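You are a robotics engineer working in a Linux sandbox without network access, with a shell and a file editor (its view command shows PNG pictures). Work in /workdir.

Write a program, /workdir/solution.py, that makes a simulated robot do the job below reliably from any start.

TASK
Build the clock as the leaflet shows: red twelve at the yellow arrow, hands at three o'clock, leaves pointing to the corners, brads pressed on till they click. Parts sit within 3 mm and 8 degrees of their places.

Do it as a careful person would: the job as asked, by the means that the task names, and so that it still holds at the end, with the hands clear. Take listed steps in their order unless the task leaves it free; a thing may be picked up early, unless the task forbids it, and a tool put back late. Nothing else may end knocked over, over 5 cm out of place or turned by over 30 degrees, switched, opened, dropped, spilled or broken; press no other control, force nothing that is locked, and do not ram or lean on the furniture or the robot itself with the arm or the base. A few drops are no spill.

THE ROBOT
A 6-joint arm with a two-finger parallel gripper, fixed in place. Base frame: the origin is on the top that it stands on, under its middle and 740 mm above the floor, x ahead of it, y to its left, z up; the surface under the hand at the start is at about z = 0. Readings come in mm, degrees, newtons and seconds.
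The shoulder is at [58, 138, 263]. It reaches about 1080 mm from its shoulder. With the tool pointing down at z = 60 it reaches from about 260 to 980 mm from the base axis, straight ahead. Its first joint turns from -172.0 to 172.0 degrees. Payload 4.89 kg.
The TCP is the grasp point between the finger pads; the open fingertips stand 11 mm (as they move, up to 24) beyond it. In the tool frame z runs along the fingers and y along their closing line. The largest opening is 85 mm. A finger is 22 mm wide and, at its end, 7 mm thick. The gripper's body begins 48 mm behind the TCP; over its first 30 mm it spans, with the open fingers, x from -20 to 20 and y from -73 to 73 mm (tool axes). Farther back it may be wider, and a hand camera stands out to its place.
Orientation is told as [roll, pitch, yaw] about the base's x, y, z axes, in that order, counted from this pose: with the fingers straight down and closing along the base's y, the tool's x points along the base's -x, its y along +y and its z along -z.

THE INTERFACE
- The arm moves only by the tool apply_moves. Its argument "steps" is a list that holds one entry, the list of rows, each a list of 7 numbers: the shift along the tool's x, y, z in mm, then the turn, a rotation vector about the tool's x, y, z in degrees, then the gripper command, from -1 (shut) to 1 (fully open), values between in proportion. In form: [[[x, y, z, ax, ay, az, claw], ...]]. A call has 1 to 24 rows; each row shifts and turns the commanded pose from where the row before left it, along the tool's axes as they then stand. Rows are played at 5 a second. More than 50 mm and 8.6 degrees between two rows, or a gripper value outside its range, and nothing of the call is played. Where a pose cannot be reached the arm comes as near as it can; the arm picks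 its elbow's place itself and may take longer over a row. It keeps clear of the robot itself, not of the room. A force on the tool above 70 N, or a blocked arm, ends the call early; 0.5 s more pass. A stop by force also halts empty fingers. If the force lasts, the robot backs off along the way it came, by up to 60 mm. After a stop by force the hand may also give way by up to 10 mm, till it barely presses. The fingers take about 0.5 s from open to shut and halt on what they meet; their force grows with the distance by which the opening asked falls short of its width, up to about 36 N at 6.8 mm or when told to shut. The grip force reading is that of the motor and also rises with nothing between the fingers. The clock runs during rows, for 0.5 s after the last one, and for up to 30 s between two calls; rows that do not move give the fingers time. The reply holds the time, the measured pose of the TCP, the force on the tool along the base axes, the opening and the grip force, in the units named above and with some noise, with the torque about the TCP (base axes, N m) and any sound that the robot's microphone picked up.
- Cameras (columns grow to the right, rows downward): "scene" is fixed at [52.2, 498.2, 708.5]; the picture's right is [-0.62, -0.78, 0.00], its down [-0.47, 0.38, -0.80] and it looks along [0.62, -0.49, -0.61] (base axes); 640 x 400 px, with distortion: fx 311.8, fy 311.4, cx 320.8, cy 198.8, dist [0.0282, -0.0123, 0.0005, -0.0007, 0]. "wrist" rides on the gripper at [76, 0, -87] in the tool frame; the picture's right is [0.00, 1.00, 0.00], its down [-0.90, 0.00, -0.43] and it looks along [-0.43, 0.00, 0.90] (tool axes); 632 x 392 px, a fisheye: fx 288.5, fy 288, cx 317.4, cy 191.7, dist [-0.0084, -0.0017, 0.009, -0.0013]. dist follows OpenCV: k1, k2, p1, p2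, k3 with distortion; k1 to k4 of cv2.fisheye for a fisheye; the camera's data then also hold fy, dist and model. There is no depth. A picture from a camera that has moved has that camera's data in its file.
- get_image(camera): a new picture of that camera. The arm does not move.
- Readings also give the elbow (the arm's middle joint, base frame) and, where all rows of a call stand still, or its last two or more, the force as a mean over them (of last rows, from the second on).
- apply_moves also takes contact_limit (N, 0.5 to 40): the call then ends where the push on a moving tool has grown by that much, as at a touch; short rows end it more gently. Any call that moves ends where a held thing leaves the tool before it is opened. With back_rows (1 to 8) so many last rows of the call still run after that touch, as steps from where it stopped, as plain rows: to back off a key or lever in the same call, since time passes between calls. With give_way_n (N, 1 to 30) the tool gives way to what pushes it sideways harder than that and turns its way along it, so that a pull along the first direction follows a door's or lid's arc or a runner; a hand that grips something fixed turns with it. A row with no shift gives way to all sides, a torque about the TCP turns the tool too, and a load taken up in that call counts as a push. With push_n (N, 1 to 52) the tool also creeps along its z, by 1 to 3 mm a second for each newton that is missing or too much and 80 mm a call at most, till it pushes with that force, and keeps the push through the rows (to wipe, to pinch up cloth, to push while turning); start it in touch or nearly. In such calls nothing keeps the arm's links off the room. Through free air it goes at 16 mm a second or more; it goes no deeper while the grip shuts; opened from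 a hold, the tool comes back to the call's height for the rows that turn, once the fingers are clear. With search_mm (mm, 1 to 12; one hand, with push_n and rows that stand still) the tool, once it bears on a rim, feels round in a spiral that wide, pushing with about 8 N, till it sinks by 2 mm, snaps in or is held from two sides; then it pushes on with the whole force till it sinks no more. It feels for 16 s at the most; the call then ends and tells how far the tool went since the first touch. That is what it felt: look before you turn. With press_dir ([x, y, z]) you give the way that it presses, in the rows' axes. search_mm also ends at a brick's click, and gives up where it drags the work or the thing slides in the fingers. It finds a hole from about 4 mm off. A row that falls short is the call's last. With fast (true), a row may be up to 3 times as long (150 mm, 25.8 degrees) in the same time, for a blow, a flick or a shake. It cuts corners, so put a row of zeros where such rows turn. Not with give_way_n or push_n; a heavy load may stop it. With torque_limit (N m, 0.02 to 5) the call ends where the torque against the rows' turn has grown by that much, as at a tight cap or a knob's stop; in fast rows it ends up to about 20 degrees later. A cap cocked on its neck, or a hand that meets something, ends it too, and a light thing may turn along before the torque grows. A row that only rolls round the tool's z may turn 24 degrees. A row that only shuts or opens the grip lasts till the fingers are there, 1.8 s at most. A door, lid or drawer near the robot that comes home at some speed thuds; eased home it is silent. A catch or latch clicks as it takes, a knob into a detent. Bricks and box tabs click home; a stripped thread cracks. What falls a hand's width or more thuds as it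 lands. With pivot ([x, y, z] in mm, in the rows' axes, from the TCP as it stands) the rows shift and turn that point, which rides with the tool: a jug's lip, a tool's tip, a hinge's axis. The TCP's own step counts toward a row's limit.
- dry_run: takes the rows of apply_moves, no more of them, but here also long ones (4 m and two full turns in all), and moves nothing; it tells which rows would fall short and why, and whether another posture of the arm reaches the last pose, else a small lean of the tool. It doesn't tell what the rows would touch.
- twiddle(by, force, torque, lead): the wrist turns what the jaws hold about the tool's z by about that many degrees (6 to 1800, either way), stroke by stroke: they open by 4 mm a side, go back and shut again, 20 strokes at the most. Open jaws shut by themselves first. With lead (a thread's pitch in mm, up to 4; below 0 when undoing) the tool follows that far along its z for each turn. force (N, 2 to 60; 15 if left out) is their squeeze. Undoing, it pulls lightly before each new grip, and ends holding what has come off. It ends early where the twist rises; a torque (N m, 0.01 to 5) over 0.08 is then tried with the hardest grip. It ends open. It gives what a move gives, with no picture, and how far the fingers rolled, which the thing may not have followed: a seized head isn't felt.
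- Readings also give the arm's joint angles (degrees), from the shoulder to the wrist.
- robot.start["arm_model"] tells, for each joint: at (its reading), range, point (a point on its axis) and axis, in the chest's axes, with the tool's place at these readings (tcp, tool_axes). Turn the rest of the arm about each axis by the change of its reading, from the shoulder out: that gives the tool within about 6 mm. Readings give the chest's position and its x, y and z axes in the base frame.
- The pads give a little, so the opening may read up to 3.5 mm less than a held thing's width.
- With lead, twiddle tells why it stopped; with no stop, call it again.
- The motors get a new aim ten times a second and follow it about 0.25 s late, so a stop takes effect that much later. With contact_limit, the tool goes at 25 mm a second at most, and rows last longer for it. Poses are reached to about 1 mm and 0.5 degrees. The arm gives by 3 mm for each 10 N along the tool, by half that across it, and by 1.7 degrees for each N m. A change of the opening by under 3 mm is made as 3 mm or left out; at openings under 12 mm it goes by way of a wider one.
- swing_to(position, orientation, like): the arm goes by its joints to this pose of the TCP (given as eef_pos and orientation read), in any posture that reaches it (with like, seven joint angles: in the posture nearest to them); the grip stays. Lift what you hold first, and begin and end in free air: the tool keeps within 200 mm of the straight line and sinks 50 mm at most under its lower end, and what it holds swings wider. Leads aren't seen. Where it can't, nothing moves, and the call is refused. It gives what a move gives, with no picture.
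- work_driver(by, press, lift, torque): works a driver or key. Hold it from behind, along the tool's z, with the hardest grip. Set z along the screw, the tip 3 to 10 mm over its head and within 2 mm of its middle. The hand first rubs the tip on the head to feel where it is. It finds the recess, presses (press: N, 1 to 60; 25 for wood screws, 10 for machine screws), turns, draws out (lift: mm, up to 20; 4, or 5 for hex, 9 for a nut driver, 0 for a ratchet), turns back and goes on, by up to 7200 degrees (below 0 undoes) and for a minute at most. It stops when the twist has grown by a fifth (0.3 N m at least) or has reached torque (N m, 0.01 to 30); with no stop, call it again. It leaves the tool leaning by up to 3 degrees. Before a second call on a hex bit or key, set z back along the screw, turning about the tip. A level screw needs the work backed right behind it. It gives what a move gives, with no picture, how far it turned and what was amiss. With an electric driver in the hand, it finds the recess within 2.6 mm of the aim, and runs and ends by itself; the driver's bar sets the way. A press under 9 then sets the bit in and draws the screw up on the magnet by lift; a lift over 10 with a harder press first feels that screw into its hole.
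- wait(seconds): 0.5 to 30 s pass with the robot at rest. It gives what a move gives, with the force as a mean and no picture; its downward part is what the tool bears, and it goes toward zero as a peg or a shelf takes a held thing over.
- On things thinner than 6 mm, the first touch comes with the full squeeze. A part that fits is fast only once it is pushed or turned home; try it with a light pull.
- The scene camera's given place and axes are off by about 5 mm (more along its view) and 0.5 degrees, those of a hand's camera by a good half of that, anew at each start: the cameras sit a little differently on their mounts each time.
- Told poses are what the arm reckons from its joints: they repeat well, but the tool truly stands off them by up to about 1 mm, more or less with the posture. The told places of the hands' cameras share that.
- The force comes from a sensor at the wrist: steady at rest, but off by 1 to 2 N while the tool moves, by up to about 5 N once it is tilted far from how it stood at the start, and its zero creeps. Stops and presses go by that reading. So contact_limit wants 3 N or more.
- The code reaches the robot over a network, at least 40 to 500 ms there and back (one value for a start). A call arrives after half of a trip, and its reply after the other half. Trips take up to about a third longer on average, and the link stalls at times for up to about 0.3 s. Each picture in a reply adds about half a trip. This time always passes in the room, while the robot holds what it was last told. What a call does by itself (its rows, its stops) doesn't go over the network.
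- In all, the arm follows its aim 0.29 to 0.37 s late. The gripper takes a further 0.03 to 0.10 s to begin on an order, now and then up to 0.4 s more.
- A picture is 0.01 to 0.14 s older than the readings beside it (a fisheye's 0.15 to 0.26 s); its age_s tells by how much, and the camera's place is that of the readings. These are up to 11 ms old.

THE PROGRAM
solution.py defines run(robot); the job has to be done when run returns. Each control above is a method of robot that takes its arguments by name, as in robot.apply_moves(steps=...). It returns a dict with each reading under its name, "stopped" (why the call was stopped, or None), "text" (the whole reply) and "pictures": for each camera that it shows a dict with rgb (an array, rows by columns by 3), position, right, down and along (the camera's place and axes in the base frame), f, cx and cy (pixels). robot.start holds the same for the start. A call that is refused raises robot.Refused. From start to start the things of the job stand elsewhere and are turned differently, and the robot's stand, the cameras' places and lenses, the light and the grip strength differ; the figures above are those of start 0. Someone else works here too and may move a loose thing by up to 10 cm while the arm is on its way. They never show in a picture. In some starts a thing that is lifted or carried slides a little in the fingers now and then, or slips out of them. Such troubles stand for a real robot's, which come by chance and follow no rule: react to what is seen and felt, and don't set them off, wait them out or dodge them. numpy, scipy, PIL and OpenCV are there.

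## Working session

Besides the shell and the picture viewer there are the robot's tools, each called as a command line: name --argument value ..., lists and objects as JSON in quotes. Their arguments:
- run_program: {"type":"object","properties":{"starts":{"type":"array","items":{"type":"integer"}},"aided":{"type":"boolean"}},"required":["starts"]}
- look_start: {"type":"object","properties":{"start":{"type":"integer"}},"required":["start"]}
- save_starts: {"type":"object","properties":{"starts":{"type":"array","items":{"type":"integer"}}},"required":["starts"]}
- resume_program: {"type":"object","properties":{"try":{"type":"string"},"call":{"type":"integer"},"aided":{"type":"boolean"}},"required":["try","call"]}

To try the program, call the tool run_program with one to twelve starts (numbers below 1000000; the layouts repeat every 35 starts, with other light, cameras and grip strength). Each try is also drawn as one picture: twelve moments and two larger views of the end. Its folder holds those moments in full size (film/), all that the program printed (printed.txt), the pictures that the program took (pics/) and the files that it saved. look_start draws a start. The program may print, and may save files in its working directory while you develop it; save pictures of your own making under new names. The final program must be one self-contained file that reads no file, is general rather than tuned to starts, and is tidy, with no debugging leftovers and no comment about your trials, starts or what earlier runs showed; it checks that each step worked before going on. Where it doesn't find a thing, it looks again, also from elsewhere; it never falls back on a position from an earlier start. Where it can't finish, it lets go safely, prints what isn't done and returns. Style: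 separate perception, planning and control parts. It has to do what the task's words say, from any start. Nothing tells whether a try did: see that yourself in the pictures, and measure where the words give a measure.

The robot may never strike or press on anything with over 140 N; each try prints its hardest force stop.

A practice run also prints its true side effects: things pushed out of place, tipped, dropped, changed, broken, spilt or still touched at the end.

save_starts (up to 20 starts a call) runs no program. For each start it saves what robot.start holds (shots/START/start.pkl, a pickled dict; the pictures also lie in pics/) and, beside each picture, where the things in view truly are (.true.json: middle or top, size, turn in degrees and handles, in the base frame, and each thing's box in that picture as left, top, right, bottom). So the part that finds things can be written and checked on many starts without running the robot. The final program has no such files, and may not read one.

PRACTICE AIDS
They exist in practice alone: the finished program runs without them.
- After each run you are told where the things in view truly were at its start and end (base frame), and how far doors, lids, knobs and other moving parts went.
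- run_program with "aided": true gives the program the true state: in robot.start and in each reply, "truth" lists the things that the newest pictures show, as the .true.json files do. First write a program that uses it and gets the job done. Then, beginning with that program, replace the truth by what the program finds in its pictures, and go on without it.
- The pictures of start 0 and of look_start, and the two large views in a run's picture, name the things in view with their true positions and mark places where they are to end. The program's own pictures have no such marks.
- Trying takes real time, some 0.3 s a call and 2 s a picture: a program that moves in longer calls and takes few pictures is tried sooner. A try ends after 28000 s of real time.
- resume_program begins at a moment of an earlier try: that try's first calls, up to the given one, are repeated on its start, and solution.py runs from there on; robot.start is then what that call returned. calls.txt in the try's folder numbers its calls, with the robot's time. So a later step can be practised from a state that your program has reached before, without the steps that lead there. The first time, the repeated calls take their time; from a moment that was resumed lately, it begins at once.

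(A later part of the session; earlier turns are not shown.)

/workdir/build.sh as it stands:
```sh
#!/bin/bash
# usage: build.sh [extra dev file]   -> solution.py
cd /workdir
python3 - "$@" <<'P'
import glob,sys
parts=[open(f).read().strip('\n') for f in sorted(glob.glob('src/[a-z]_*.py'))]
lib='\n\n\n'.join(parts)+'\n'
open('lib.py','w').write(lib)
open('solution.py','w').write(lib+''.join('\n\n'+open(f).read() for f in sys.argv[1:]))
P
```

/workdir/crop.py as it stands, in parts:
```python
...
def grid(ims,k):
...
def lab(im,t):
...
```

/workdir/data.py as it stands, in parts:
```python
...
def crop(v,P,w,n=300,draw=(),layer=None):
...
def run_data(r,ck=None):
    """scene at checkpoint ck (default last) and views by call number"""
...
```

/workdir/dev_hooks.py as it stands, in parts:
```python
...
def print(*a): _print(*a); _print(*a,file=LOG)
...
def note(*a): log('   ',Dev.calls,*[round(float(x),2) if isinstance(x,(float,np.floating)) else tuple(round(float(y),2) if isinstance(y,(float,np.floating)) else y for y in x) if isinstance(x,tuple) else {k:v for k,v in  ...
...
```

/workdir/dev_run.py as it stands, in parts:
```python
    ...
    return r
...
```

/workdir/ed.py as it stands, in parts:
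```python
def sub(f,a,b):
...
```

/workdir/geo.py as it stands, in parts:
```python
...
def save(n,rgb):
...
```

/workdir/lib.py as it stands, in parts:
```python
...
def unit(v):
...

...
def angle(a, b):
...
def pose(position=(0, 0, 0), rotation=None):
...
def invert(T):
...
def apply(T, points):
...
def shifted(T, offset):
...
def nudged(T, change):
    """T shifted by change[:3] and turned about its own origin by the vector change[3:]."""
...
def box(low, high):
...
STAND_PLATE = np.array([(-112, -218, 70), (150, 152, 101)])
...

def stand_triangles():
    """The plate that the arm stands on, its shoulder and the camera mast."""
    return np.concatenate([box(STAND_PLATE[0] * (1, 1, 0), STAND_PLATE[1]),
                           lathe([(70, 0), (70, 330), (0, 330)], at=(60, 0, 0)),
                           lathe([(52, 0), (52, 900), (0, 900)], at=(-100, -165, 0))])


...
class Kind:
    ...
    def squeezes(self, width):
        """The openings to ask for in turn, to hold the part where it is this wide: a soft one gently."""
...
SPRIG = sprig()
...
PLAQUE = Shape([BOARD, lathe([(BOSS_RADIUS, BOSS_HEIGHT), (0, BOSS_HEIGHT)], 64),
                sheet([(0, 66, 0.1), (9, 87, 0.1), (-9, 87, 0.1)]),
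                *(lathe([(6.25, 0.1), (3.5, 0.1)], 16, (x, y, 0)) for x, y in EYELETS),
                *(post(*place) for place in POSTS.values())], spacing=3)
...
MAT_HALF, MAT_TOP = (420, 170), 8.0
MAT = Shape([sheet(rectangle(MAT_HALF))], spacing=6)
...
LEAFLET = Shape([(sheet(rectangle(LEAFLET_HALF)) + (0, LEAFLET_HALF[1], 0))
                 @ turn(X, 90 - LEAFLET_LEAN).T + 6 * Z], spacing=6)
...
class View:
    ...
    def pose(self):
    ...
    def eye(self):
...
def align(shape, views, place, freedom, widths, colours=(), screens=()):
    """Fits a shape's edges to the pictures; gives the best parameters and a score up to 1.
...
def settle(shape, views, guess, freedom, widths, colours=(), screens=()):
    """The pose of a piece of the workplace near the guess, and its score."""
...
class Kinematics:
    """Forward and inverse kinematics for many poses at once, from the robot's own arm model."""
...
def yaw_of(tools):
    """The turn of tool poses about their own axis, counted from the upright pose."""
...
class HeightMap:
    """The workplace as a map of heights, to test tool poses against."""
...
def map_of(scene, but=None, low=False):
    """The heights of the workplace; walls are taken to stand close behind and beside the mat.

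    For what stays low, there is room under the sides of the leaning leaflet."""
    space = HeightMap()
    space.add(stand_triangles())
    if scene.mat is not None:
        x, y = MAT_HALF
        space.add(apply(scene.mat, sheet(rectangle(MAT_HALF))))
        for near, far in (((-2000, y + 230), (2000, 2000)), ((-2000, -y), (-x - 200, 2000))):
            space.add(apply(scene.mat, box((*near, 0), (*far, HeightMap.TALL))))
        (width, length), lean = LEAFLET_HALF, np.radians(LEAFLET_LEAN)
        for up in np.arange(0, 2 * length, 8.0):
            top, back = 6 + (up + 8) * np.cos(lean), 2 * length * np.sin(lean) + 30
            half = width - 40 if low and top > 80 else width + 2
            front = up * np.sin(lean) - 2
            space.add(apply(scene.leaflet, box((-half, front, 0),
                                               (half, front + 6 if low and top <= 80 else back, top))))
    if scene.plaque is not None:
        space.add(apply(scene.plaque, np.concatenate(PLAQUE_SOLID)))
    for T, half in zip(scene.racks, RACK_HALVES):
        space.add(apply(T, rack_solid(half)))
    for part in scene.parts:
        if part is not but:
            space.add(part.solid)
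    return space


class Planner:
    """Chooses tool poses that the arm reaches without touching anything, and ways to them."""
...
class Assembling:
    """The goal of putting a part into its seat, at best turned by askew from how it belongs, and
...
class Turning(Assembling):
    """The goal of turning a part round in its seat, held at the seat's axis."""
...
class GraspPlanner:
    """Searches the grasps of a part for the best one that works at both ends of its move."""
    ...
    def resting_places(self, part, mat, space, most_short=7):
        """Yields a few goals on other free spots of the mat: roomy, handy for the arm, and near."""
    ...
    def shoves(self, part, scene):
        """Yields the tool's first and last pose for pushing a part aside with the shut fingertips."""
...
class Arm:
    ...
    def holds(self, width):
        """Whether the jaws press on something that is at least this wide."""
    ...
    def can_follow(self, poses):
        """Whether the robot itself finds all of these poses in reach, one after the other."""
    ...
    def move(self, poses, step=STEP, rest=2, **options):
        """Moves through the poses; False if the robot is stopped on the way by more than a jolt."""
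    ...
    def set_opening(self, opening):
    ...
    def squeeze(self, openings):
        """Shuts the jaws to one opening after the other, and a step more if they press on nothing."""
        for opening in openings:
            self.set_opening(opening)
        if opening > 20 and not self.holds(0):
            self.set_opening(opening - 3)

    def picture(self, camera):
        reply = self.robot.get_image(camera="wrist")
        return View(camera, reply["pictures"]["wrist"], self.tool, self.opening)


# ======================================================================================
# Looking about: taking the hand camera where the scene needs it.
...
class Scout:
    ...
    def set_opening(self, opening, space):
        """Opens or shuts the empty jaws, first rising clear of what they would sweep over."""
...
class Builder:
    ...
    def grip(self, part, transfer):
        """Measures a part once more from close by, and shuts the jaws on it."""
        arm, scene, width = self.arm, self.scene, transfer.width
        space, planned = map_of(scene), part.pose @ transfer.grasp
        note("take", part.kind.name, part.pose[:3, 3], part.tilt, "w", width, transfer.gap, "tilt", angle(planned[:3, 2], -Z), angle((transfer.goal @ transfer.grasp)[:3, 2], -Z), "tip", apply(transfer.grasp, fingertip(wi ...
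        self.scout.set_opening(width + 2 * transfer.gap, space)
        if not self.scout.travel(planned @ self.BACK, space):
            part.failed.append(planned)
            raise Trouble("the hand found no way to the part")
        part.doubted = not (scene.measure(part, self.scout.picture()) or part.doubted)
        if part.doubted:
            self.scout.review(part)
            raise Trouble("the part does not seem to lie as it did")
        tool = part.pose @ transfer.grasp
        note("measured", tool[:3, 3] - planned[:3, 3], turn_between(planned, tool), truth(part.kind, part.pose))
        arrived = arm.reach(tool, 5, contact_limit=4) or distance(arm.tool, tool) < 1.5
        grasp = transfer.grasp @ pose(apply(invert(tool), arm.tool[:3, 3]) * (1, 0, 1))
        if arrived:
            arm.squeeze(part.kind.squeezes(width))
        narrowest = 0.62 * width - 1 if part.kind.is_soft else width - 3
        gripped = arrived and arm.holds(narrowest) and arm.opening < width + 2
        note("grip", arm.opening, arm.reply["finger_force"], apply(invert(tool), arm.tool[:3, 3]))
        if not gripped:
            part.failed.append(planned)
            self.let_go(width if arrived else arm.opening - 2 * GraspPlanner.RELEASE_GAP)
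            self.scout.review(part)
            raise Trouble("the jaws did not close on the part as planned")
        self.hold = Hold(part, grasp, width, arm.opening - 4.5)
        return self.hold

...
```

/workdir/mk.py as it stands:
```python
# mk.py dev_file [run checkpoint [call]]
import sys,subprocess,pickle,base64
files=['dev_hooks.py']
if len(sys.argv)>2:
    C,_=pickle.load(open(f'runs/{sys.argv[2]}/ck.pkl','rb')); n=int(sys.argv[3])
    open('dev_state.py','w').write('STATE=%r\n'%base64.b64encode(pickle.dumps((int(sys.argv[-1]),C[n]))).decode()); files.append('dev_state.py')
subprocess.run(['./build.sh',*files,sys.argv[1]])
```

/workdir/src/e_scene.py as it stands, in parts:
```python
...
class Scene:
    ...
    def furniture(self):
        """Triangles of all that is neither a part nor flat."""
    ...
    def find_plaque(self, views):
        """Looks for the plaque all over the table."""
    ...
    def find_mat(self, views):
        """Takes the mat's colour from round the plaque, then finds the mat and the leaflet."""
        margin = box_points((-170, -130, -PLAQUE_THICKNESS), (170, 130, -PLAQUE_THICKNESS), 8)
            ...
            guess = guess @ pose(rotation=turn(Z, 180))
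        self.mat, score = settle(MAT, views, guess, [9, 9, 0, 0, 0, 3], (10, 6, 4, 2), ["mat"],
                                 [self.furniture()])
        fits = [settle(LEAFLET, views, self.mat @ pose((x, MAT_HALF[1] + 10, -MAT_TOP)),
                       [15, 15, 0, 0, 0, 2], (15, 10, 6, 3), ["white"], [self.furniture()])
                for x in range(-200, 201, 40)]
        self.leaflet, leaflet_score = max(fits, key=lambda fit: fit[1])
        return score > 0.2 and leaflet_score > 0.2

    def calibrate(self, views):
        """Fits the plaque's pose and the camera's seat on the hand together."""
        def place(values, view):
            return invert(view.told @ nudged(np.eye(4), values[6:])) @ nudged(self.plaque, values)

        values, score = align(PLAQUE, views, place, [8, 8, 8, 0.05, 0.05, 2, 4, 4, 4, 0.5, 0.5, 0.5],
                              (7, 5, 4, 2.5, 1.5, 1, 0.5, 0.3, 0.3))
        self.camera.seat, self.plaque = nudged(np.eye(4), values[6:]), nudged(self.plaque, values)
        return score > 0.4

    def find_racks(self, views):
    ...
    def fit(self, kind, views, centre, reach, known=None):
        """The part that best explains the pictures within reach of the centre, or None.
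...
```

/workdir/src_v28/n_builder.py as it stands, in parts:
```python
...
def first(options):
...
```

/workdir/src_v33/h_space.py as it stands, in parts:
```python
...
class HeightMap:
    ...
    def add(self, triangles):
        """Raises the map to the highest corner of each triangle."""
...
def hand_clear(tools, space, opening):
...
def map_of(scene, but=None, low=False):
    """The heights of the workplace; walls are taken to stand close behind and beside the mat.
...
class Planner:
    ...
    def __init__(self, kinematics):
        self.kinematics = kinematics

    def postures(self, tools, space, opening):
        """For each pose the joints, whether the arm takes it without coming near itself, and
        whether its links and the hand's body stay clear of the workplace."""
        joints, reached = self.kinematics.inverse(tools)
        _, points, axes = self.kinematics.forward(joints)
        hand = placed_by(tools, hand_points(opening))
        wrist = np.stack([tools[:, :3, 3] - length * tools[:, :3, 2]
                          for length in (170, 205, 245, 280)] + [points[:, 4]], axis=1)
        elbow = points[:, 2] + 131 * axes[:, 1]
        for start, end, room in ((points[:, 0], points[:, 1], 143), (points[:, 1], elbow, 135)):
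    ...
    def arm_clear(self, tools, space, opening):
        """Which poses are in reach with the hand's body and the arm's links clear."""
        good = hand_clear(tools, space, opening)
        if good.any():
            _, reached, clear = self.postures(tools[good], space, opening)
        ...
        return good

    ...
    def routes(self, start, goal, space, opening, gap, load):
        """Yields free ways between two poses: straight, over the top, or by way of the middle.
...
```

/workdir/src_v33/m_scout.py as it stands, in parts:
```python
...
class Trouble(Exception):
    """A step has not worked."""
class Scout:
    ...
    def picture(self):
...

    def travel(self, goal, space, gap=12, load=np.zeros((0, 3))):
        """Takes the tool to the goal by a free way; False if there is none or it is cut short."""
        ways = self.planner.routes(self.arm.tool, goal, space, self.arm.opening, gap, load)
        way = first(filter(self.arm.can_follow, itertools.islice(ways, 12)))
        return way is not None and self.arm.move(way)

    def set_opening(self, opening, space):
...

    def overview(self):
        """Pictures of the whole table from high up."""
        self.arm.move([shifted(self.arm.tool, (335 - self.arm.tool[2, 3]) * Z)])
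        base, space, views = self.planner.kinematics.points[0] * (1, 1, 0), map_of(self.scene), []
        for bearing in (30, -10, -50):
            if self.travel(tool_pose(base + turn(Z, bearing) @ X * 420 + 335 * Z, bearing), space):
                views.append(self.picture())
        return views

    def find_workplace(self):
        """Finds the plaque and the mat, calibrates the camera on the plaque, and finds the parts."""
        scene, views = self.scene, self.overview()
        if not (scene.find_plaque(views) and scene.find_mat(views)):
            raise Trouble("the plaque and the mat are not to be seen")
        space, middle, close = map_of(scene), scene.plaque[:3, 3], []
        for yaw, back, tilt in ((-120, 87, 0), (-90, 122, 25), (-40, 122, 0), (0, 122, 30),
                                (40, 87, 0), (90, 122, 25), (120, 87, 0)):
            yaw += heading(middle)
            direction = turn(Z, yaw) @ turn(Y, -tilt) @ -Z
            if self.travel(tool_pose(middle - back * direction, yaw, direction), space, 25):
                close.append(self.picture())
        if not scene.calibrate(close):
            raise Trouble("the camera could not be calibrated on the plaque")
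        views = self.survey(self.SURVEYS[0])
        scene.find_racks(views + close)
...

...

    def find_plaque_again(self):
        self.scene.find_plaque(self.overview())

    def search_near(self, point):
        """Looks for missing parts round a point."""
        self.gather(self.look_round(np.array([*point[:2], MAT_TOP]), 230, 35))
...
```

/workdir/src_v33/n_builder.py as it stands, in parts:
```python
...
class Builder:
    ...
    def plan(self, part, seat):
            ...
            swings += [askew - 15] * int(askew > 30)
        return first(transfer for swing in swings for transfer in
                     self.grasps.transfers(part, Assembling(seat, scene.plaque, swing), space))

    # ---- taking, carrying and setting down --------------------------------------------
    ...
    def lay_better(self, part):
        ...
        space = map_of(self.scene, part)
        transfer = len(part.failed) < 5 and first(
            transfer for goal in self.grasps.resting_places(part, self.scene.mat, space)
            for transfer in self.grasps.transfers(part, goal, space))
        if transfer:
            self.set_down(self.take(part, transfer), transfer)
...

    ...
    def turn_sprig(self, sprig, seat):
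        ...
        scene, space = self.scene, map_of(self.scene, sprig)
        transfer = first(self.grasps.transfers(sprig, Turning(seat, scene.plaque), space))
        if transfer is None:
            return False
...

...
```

View /workdir/v/a.png

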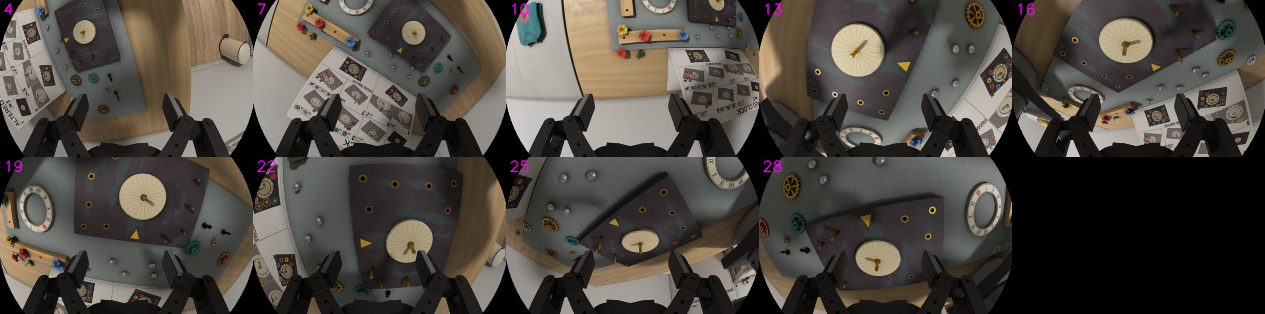

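```bash
cd /workdir && cat > /tmp/e.py <<'EOF'
from ed import sub
sub('src/m_scout.py','''    def overview(self):
        """Pictures of the whole table from high up."""
        self.arm.move([shifted(self.arm.tool, (335 - self.arm.tool[2, 3]) * Z)])
        base, space, views = self.planner.kinematics.points[0] * (1, 1, 0), map_of(self.scene), []
        for bearing in (30, -10, -50):
''','''    def overview(self, swing=0):
        """Pictures of the whole table from high up."""
        self.arm.move([shifted(self.arm.tool, (335 - self.arm.tool[2, 3]) * Z)])
        base, space, views = self.planner.kinematics.points[0] * (1, 1, 0), map_of(self.scene), []
        for bearing in np.add((30, -10, -50), swing):
''')
sub('src/m_scout.py','''    def find_workplace(self):
        """Finds the plaque and the mat, calibrates the camera on the plaque, and finds the parts."""
        scene, views = self.scene, self.overview()
        if not (scene.find_plaque(views) and scene.find_mat(views)):
            raise Trouble("the plaque and the mat are not to be seen")
        space, middle, close = map_of(scene), scene.plaque[:3, 3], []
''','''    def circle_plaque(self):
        """Close pictures of the plaque from all round."""
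        space, middle, views = map_of(self.scene), self.scene.plaque[:3, 3], []
''')
sub('src/m_scout.py','''                close.append(self.picture())
        if not scene.calibrate(close):
            raise Trouble("the camera could not be calibrated on the plaque")
''','''                views.append(self.picture())
        return views

    def find_workplace(self):
        """Finds the plaque and the mat, calibrates the camera on the plaque, and finds the parts."""
        scene = self.scene
        for swing in (0, 8, -12, 18):
            views = self.overview(swing)
            if scene.find_plaque(views) and (scene.mat is not None or scene.find_mat(views)):
                close = self.circle_plaque()
                if scene.calibrate(close):
                    break
            scene.plaque = None
        else:
            raise Trouble("the plaque on its mat could not be found and measured")
''')
sub('src/m_scout.py','''    def find_plaque_again(self):
        self.scene.find_plaque(self.overview())
''','''    def find_plaque_again(self):
        for swing in (0, 15):
            if self.scene.find_plaque(self.overview(swing)):
                break
''')
sub('src/m_scout.py','''    def travel(self, goal, space, gap=12, load=np.zeros((0, 3))):
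        """Takes the tool to the goal by a free way; False if there is none or it is cut short."""
        ways = self.planner.routes(self.arm.tool, goal, space, self.arm.opening, gap, load)
        way = first(filter(self.arm.can_follow, itertools.islice(ways, 12)))
        return way is not None and self.arm.move(way)
''','''    def way_to(self, goal, space, opening, gap=12, load=np.zeros((0, 3))):
        """A free way for the tool that the robot can follow, or None."""
        ways = self.planner.routes(self.arm.tool, goal, space, opening, gap, load)
        return first(filter(self.arm.can_follow, itertools.islice(ways, 12)))

    def travel(self, goal, space, *room):
        """Takes the tool to the goal; False if there is no way or it is cut short."""
        way = self.way_to(goal, space, self.arm.opening, *room)
        return way is not None and self.arm.move(way)

    def reaches(self, tool, space, opening):
        """Whether the robot itself finds a pose in reach, with a little to spare; if it doesn't, the
        planner shuns the pose from now on."""
        if self.planner.is_barred(tool[None])[0]:
            return False
        way = self.way_to(shifted(tool, 30 * Z), space, opening, 5)
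        spare = shifted(tool, -2 * (Z + unit(tool[:3, 3] * (1, 1, 0))))
        if way is None or self.arm.can_follow([*way, spare]):
            return True
        note("barred", tool[:3, 3], angle(tool[:3, 2], -Z))
        self.planner.barred.append(tool)
        return False
''')
sub('src/e_scene.py','''        self.mat, score = settle(MAT, views, guess, [9, 9, 0, 0, 0, 3], (10, 6, 4, 2), ["mat"],
                                 [self.furniture()])
        fits = [settle(LEAFLET, views, self.mat @ pose((x, MAT_HALF[1] + 10, -MAT_TOP)),
                       [15, 15, 0, 0, 0, 2], (15, 10, 6, 3), ["white"], [self.furniture()])
                for x in range(-200, 201, 40)]
        self.leaflet, leaflet_score = max(fits, key=lambda fit: fit[1])
        return score > 0.2 and leaflet_score > 0.2
''','''        mat, score = settle(MAT, views, guess, [9, 9, 0, 0, 0, 3], (10, 6, 4, 2), ["mat"],
                            [self.furniture()])
        fits = [settle(LEAFLET, views, mat @ pose((x, MAT_HALF[1] + 10, -MAT_TOP)),
                       [15, 15, 0, 0, 0, 2], (15, 10, 6, 3), ["white"], [self.furniture()])
                for x in range(-200, 201, 40)]
        leaflet, leaflet_score = max(fits, key=lambda fit: fit[1])
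        if min(score, leaflet_score) > 0.2:
            self.mat, self.leaflet = mat, leaflet
        return self.mat is not None
''')
sub('src/e_scene.py','''        """Fits the plaque's pose and the camera's seat on the hand together."""
''','''        """Fits the plaque's pose and the camera's seat on the hand together; False if the pictures
        don't all agree with that."""
''')
sub('src/e_scene.py','''        values, score = align(PLAQUE, views, place, [8, 8, 8, 0.05, 0.05, 2, 4, 4, 4, 0.5, 0.5, 0.5],
                              (7, 5, 4, 2.5, 1.5, 1, 0.5, 0.3, 0.3))
        self.camera.seat, self.plaque = nudged(np.eye(4), values[6:]), nudged(self.plaque, values)
        return score > 0.4
''','''        values, _ = align(PLAQUE, views, place, [8, 8, 8, 0.05, 0.05, 2, 4, 4, 4, 0.5, 0.5, 0.5],
                          (7, 5, 4, 2.5, 1.5, 1, 0.5, 0.3, 0.3))
        self.camera.seat, self.plaque = nudged(np.eye(4), values[6:]), nudged(self.plaque, values)
        scores = [settle(PLAQUE, [view], self.plaque, [0.1, 0.1, 0, 0, 0, 0], [0.3])[1] for view in views]
        agreed = len(views) > 3 and min(scores) > 0.35
        if not agreed:
            self.camera.seat = np.eye(4)
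        return agreed
''')
sub('src/h_space.py','''        self.kinematics = kinematics

''','''        self.kinematics = kinematics
        self.barred = []    # poses that the robot has found out of reach

    def is_barred(self, tools):
        near = np.zeros(len(tools), bool)
        for tool in self.barred:
            near |= ((np.linalg.norm((tools - tool)[:, :3, 3], axis=1) < 12)
                     & (np.sum(tools[:, :3, :3] * tool[:3, :3], axis=(1, 2)) > 2.995))
        return near

''')
sub('src/h_space.py','''        good = hand_clear(tools, space, opening)
        if good.any():''','''        good = hand_clear(tools, space, opening) & ~self.is_barred(tools)
        if good.any():''')
sub('src/n_builder.py','''        return first(transfer for swing in swings for transfer in
                     self.grasps.transfers(part, Assembling(seat, scene.plaque, swing), space))
''','''        return self.transfer(part, [Assembling(seat, scene.plaque, swing) for swing in swings], space)

    def transfer(self, part, goals, space):
        """The best transfer to one of the goals that the robot reaches at both ends, or None."""
        transfers = (transfer for goal in goals for transfer in self.grasps.transfers(part, goal, space))
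        return first(transfer for transfer in transfers if all(
            self.scout.reaches(end @ transfer.grasp, space, transfer.width)
            for end in (part.pose, shifted(transfer.goal, transfer.short * Z))))
''')
sub('src/n_builder.py','''        transfer = len(part.failed) < 5 and first(
            transfer for goal in self.grasps.resting_places(part, self.scene.mat, space)
            for transfer in self.grasps.transfers(part, goal, space))
''','''        places = self.grasps.resting_places(part, self.scene.mat, space)
        transfer = len(part.failed) < 5 and self.transfer(part, places, space)
''')
sub('src/n_builder.py','''        transfer = first(self.grasps.transfers(sprig, Turning(seat, scene.plaque), space))
''','''        transfer = self.transfer(sprig, [Turning(seat, scene.plaque)], space)
''')
EOF
PYTHONPATH=. python3 /tmp/e.py; grep -n "travel(" src/*.py | cut -c1-170; cat src/g_kinematics.py | sed -n 1,71p
```

```text
src/m_scout.py:33:    def travel(self, goal, space, *room):
src/m_scout.py:67:            if self.travel(place, space, gap):
src/m_scout.py:88:            if self.travel(tool_pose(base + turn(Z, bearing) @ X * 420 + 335 * Z, bearing), space):
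src/m_scout.py:99:            if self.travel(tool_pose(middle - back * direction, yaw, direction), space, 25):
src/n_builder.py:106:        if not self.scout.travel(planned @ self.BACK, space):
src/n_builder.py:149:        arrived = self.scout.travel(goal @ hold.grasp, space, 9, load)
src/n_builder.py:205:            if self.scout.travel(start @ self.BACK @ self.BACK, space):
src/n_builder.py:328:            if self.scout.travel(shifted(tool, 10 * Z), space, 5):
src/n_builder.py:396:            if self.grasps.workable(arc, space, 24).all() and self.scout.travel(arc[0] @ self.BACK, space):
class Kinematics:
    """Forward and inverse kinematics for many poses at once, from the robot's own arm model."""

    MARGIN = np.array([5, 5, 4.8, 5, 5, 7])
    WRIST = 242.0    # how far behind the TCP the last two axes meet

    def __init__(self, start):
        model = start["arm_model"]
        chest = pose(start["chest position"], np.array(start["chest axes"]).T)
        self.used = np.flatnonzero(np.linalg.norm(model["axis"], axis=1) > 0.5)
        self.axes = unit(np.array(model["axis"])[self.used]) @ chest[:3, :3].T
        self.points = apply(chest, np.array(model["point"])[self.used])
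        self.home = np.array(model["at"])[self.used]
        self.limits = np.array(model["range"])[self.used]
        self.tool = chest @ pose(model["tcp"], np.array(model["tool_axes"]).T)

    def forward(self, joints):
        """Tool poses, and a point on and the direction of each joint's axis."""
        T = np.tile(np.eye(4), (len(joints), 1, 1))
        points, axes = [], []
        for axis, point, change in zip(self.axes, self.points, (joints - self.home).T):
            points.append(T[:, :3, :3] @ point + T[:, :3, 3])
            axes.append(T[:, :3, :3] @ axis)
            step = np.tile(np.eye(4), (len(joints), 1, 1))
            step[:, :3, :3] = Rotation.from_rotvec(np.radians(change)[:, None] * axis).as_matrix()
            step[:, :3, 3] = point - step[:, :3, :3] @ point
            T = T @ step
        return T @ self.tool, np.stack(points, axis=1), np.stack(axes, axis=1)

    def twists(self, tools):
        """About how far the last joint is turned in these tool poses."""
        wrists = tools[..., :3, 3] - self.WRIST * tools[..., :3, 2] - self.points[0]
        aside = (self.tool[:3, 3] - self.points[0]) @ self.axes[1]
        bearings = np.arctan2(wrists[..., 1], wrists[..., 0]) - np.arcsin(
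            np.clip(aside / np.linalg.norm(wrists[..., :2], axis=-1), -1, 1))
        return wrap(np.degrees(bearings) - yaw_of(tools))

    def inverse(self, tools):
        """Joint angles for tool poses, in the posture of the start, and which are in reach."""
        joints = np.tile(self.home, (len(tools), 1))
        offset, at_home = (tools[:, :3, 3] - self.points[0]).T, self.tool[:3, 3] - self.points[0]
        swing = heading(offset) - heading(at_home)
        joints[:, 0] += swing
        joints[:, -1] += wrap(swing - yaw_of(tools) + yaw_of(self.tool))
        low, high = self.limits[:, 0] + self.MARGIN, self.limits[:, 1] - self.MARGIN
        lever = 250.0
        for _ in range(24):
            now, points, axes = self.forward(joints)
            twist = Rotation.from_matrix(tools[:, :3, :3] @ now[:, :3, :3].transpose(0, 2, 1))
            error = np.hstack([tools[:, :3, 3] - now[:, :3, 3], lever * twist.as_rotvec()])
            if np.abs(error).max() < 0.2:
                break
            J = np.concatenate([np.cross(axes, now[:, None, :3, 3] - points), lever * axes], axis=2)
            step = np.degrees(np.linalg.solve(J @ J.transpose(0, 2, 1) + 60 * np.eye(6),
                                              J @ error[..., None])[..., 0])
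            joints += step / np.maximum(1, np.abs(step).max(axis=1, keepdims=True) / 20)
            joints[:, :-1] = np.clip(joints[:, :-1], low[:-1], high[:-1])
        joints[:, -1] = wrap(joints[:, -1])
        in_range = (joints[:, -1] > low[-1]) & (joints[:, -1] < high[-1])
        return joints, in_range & (np.abs(error).max(axis=1) < 1)


def yaw_of(tools):
    """The turn of tool poses about their own axis, counted from the upright pose."""
    R = tools[..., :3, :3] @ TOOL_DOWN
    return np.degrees(np.arctan2(R[..., 1, 0] - R[..., 0, 1], R[..., 0, 0] + R[..., 1, 1]))


def tool_pose(position, yaw, direction=-Z):
    """A tool that points in a direction and is turned by yaw about it."""
    return pose(position, turn_onto(-Z, direction) @ turn(Z, yaw) @ TOOL_DOWN)
```

```bash
cd /workdir && cat > /tmp/e.py <<'EOF'
from ed import sub
sub('src/m_scout.py','''        """Whether the robot itself finds a pose in reach, with a little to spare; if it doesn't, the
        planner shuns the pose from now on."""''','''        """Whether the robot itself finds a pose in reach; if not, the planner shuns it from now on."""''')
sub('src/m_scout.py','''        spare = shifted(tool, -2 * (Z + unit(tool[:3, 3] * (1, 1, 0))))
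        if way is None or self.arm.can_follow([*way, spare]):''','''        if way is None or self.arm.can_follow([*way, tool]):''')
sub('src/k_arm.py','''        """Shuts the jaws to one opening after the other, and a step more if they press on nothing."""
        for opening in openings:
            self.set_opening(opening)
        if opening > 20 and not self.holds(0):
            self.set_opening(opening - 3)
''','''        """Shuts the jaws to one opening after the other, and a step more if they press on nothing.

        False if what they hold keeps stirring or hardly presses back."""
        jolts = 0
        for opening in openings:
            self.set_opening(opening)
            jolts += self.jolted
        if opening > 20 and not self.holds(0):
            self.set_opening(opening - 3)
            jolts += 1
        return jolts < 2 and self.reply["finger_force"] > 1.3
''')
sub('src/n_builder.py','''        if arrived:
            arm.squeeze(part.kind.squeezes(width))
        narrowest = 0.62 * width - 1 if part.kind.is_soft else width - 3
        gripped = arrived and arm.holds(narrowest) and arm.opening < width + 2
''','''        steady = arrived and (arm.squeeze(part.kind.squeezes(width)) or part.troubles > 3)
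        narrowest = 0.62 * width - 1 if part.kind.is_soft else width - 3
        gripped = steady and arm.holds(narrowest) and arm.opening < width + 2
''')
EOF
PYTHONPATH=. python3 /tmp/e.py; cat > t_b.py <<'EOF'
import lib; lib.note=lambda *a:None
from data import *
S,V=run_data('054_start108')
p=[p for p in S.parts if p.seat is None][0]; print(p.kind.name,p.pose,p.middle,p.tilt,p.quality, S.racks[1][:3,3], apply(invert(S.mat),p.middle))
ns=V.numbers[-40:]; print(ns)
save('v/a.png',grid([lab(crop(V[n],p.middle,130,300,[(SPRIG,p.pose)] if k%2 else []),str(n)) for k,n in enumerate(ns[-4:])],4))
G=GraspPlanner(Planner(Kinematics(V.C[max(V.C)]['start'])))
for x in (150,135,120,105):
    lib.STAND_PLATE[1,0]=x; space=map_of(S,p)
    t=first(t for g in G.resting_places(p,S.mat,space) for t in G.transfers(p,g,space))
    print(x,t and (t.width,(p.pose@t.grasp)[:3,3],(p.pose@t.grasp)[:3,2],yaw_of(p.pose@t.grasp)), first(G.shoves(p,S)) is not None)
EOF
./build.sh; OMP_NUM_THREADS=1 python3 t_b.py
```

```text
leaf sprig [[   0.47   -0.8     0.38  150.82]
 [   0.2    -0.32   -0.93 -125.7 ]
 [   0.86    0.51    0.01   15.93]
 [   0.      0.      0.      1.  ]] [ 145.15 -132.28   20.58] 89.37689398720526 1.081357438343698 [ 212.86 -203.16   26.  ] [ 347.06 -108.06   12.58]
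[555, 558, 563, 568, 571, 577, 588, 592, 595, 598, 601, 604, 607, 610, 613, 616, 619, 622, 625, 628, 631, 634, 637, 640, 643, 646, 649, 652, 655, 658, 661, 664, 667, 670, 673, 676, 679, 682, 685, 688]
150 None False
135 None False
120 (np.float64(3.0), array([ 150.42, -134.77,   39.06]), array([-0.75, -0.31, -0.58]), np.float64(21.88303989902546)) True
105 (np.float64(3.0), array([ 150.42, -134.77,   39.06]), array([-0.75, -0.31, -0.58]), np.float64(21.88303989902546)) True
```

View /workdir/v/a.png

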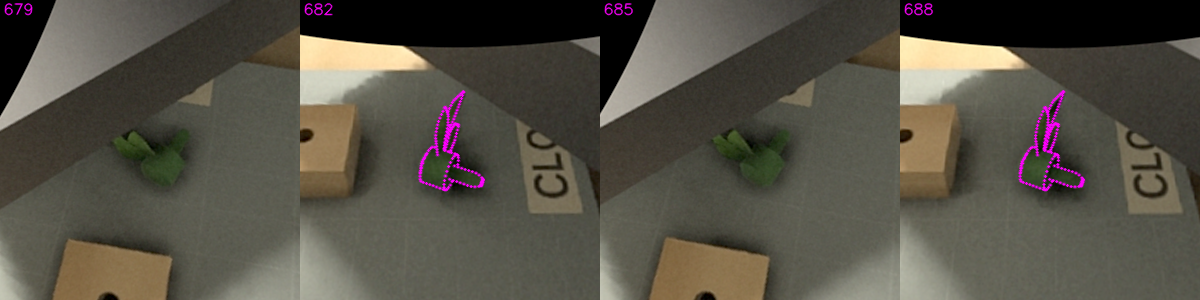

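```bash
cd /workdir && cat > /tmp/e.py <<'EOF'
from ed import sub
sub('src/b_hand.py','''def stand_triangles():
    """The plate that the arm stands on, its shoulder and the camera mast."""
    return np.concatenate([box(STAND_PLATE[0] * (1, 1, 0), STAND_PLATE[1]),''','''def stand_triangles(cut_back=0):
    """The plate that the arm stands on, its shoulder and the camera mast."""
    return np.concatenate([box(STAND_PLATE[0] * (1, 1, 0), STAND_PLATE[1] - cut_back * X),''')
sub('src/h_space.py','''    For what stays low, there is room under the sides of the leaning leaflet."""
    space = HeightMap()
    space.add(stand_triangles())''','''    For what stays low, there is room under the stand's edge and the leaning leaflet's sides."""
    space = HeightMap()
    space.add(stand_triangles(45 * low))''')
EOF
PYTHONPATH=. python3 /tmp/e.py; cat > t_b.py <<'EOF'
import lib; lib.note=lambda *a:None
from data import *
S,V=run_data('054_start108')
p=[p for p in S.parts if p.seat is None][0]
G=GraspPlanner(Planner(Kinematics(V.C[max(V.C)]['start'])))
for k in range(3):
    t0=time.time(); space=map_of(S,p)
    t=first(t for g in G.resting_places(p,S.mat,space) for t in G.transfers(p,g,space)); print(p.middle,t and t.width)
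    if t: break
    L=list(itertools.islice(G.shoves(p,S),4))
    for a,b in L: print(apply(a,24*Z),apply(b,24*Z),a[:3,2],yaw_of(a),time.time()-t0)
    if not L: break
    a,b=L[0]; p.pose=shifted(p.pose,36*unit((b-a)[:3,3]))
EOF
./build.sh; OMP_NUM_THREADS=1 python3 t_b.py
```

```text
[ 145.15 -132.28   20.58] None
[ 145.15 -101.16   17.28] [ 145.15 -148.16   17.28] [-0.71  0.   -0.71] -2.7003466129799835e-10 9.178849935531616
[ 145.15 -158.48   17.36] [ 145.15 -111.48   17.36] [-0.71  0.   -0.71] 179.99999999973 9.179358720779419
[ 145.15 -168.28   20.58] None
[ 153.15 -138.44   30.11] [ 140.98 -183.84   30.11] [-0.82  0.22 -0.53] -15.000000000240012 2.5026440620422363
[ 137.06 -198.46   30.11] [ 149.23 -153.06   30.11] [-0.82  0.22 -0.53] -15.000000000060004 2.5029795169830322
[ 145.15 -194.48   28.56] [ 145.15 -147.48   28.56] [-0.71  0.   -0.71] 179.99999999973 2.503122568130493
[ 135.83 -203.05   20.58] None
[ 135.83 -171.93   26.76] [ 135.83 -218.93   26.76] [-0.85  0.   -0.53] -2.7003466129799835e-10 2.6287295818328857
[ 143.83 -173.21   30.11] [ 131.66 -218.61   30.11] [-0.82  0.22 -0.53] -15.000000000240012 2.6291582584381104
[ 127.74 -233.24   25.08] [ 139.91 -187.84   25.08] [-0.82  0.22 -0.53] -15.000000000060004 2.6293039321899414
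[ 135.83 -229.25   26.76] [ 135.83 -182.25   26.76] [-0.85  0.   -0.53] -9.001155376599948e-11 2.62943172454834
```

```bash
cd /workdir && python3 mk.py dev_run.py; python3 -m pyflakes lib.py 2>/dev/null | head; cp -r src src_v34
```

```text
(no output)
```

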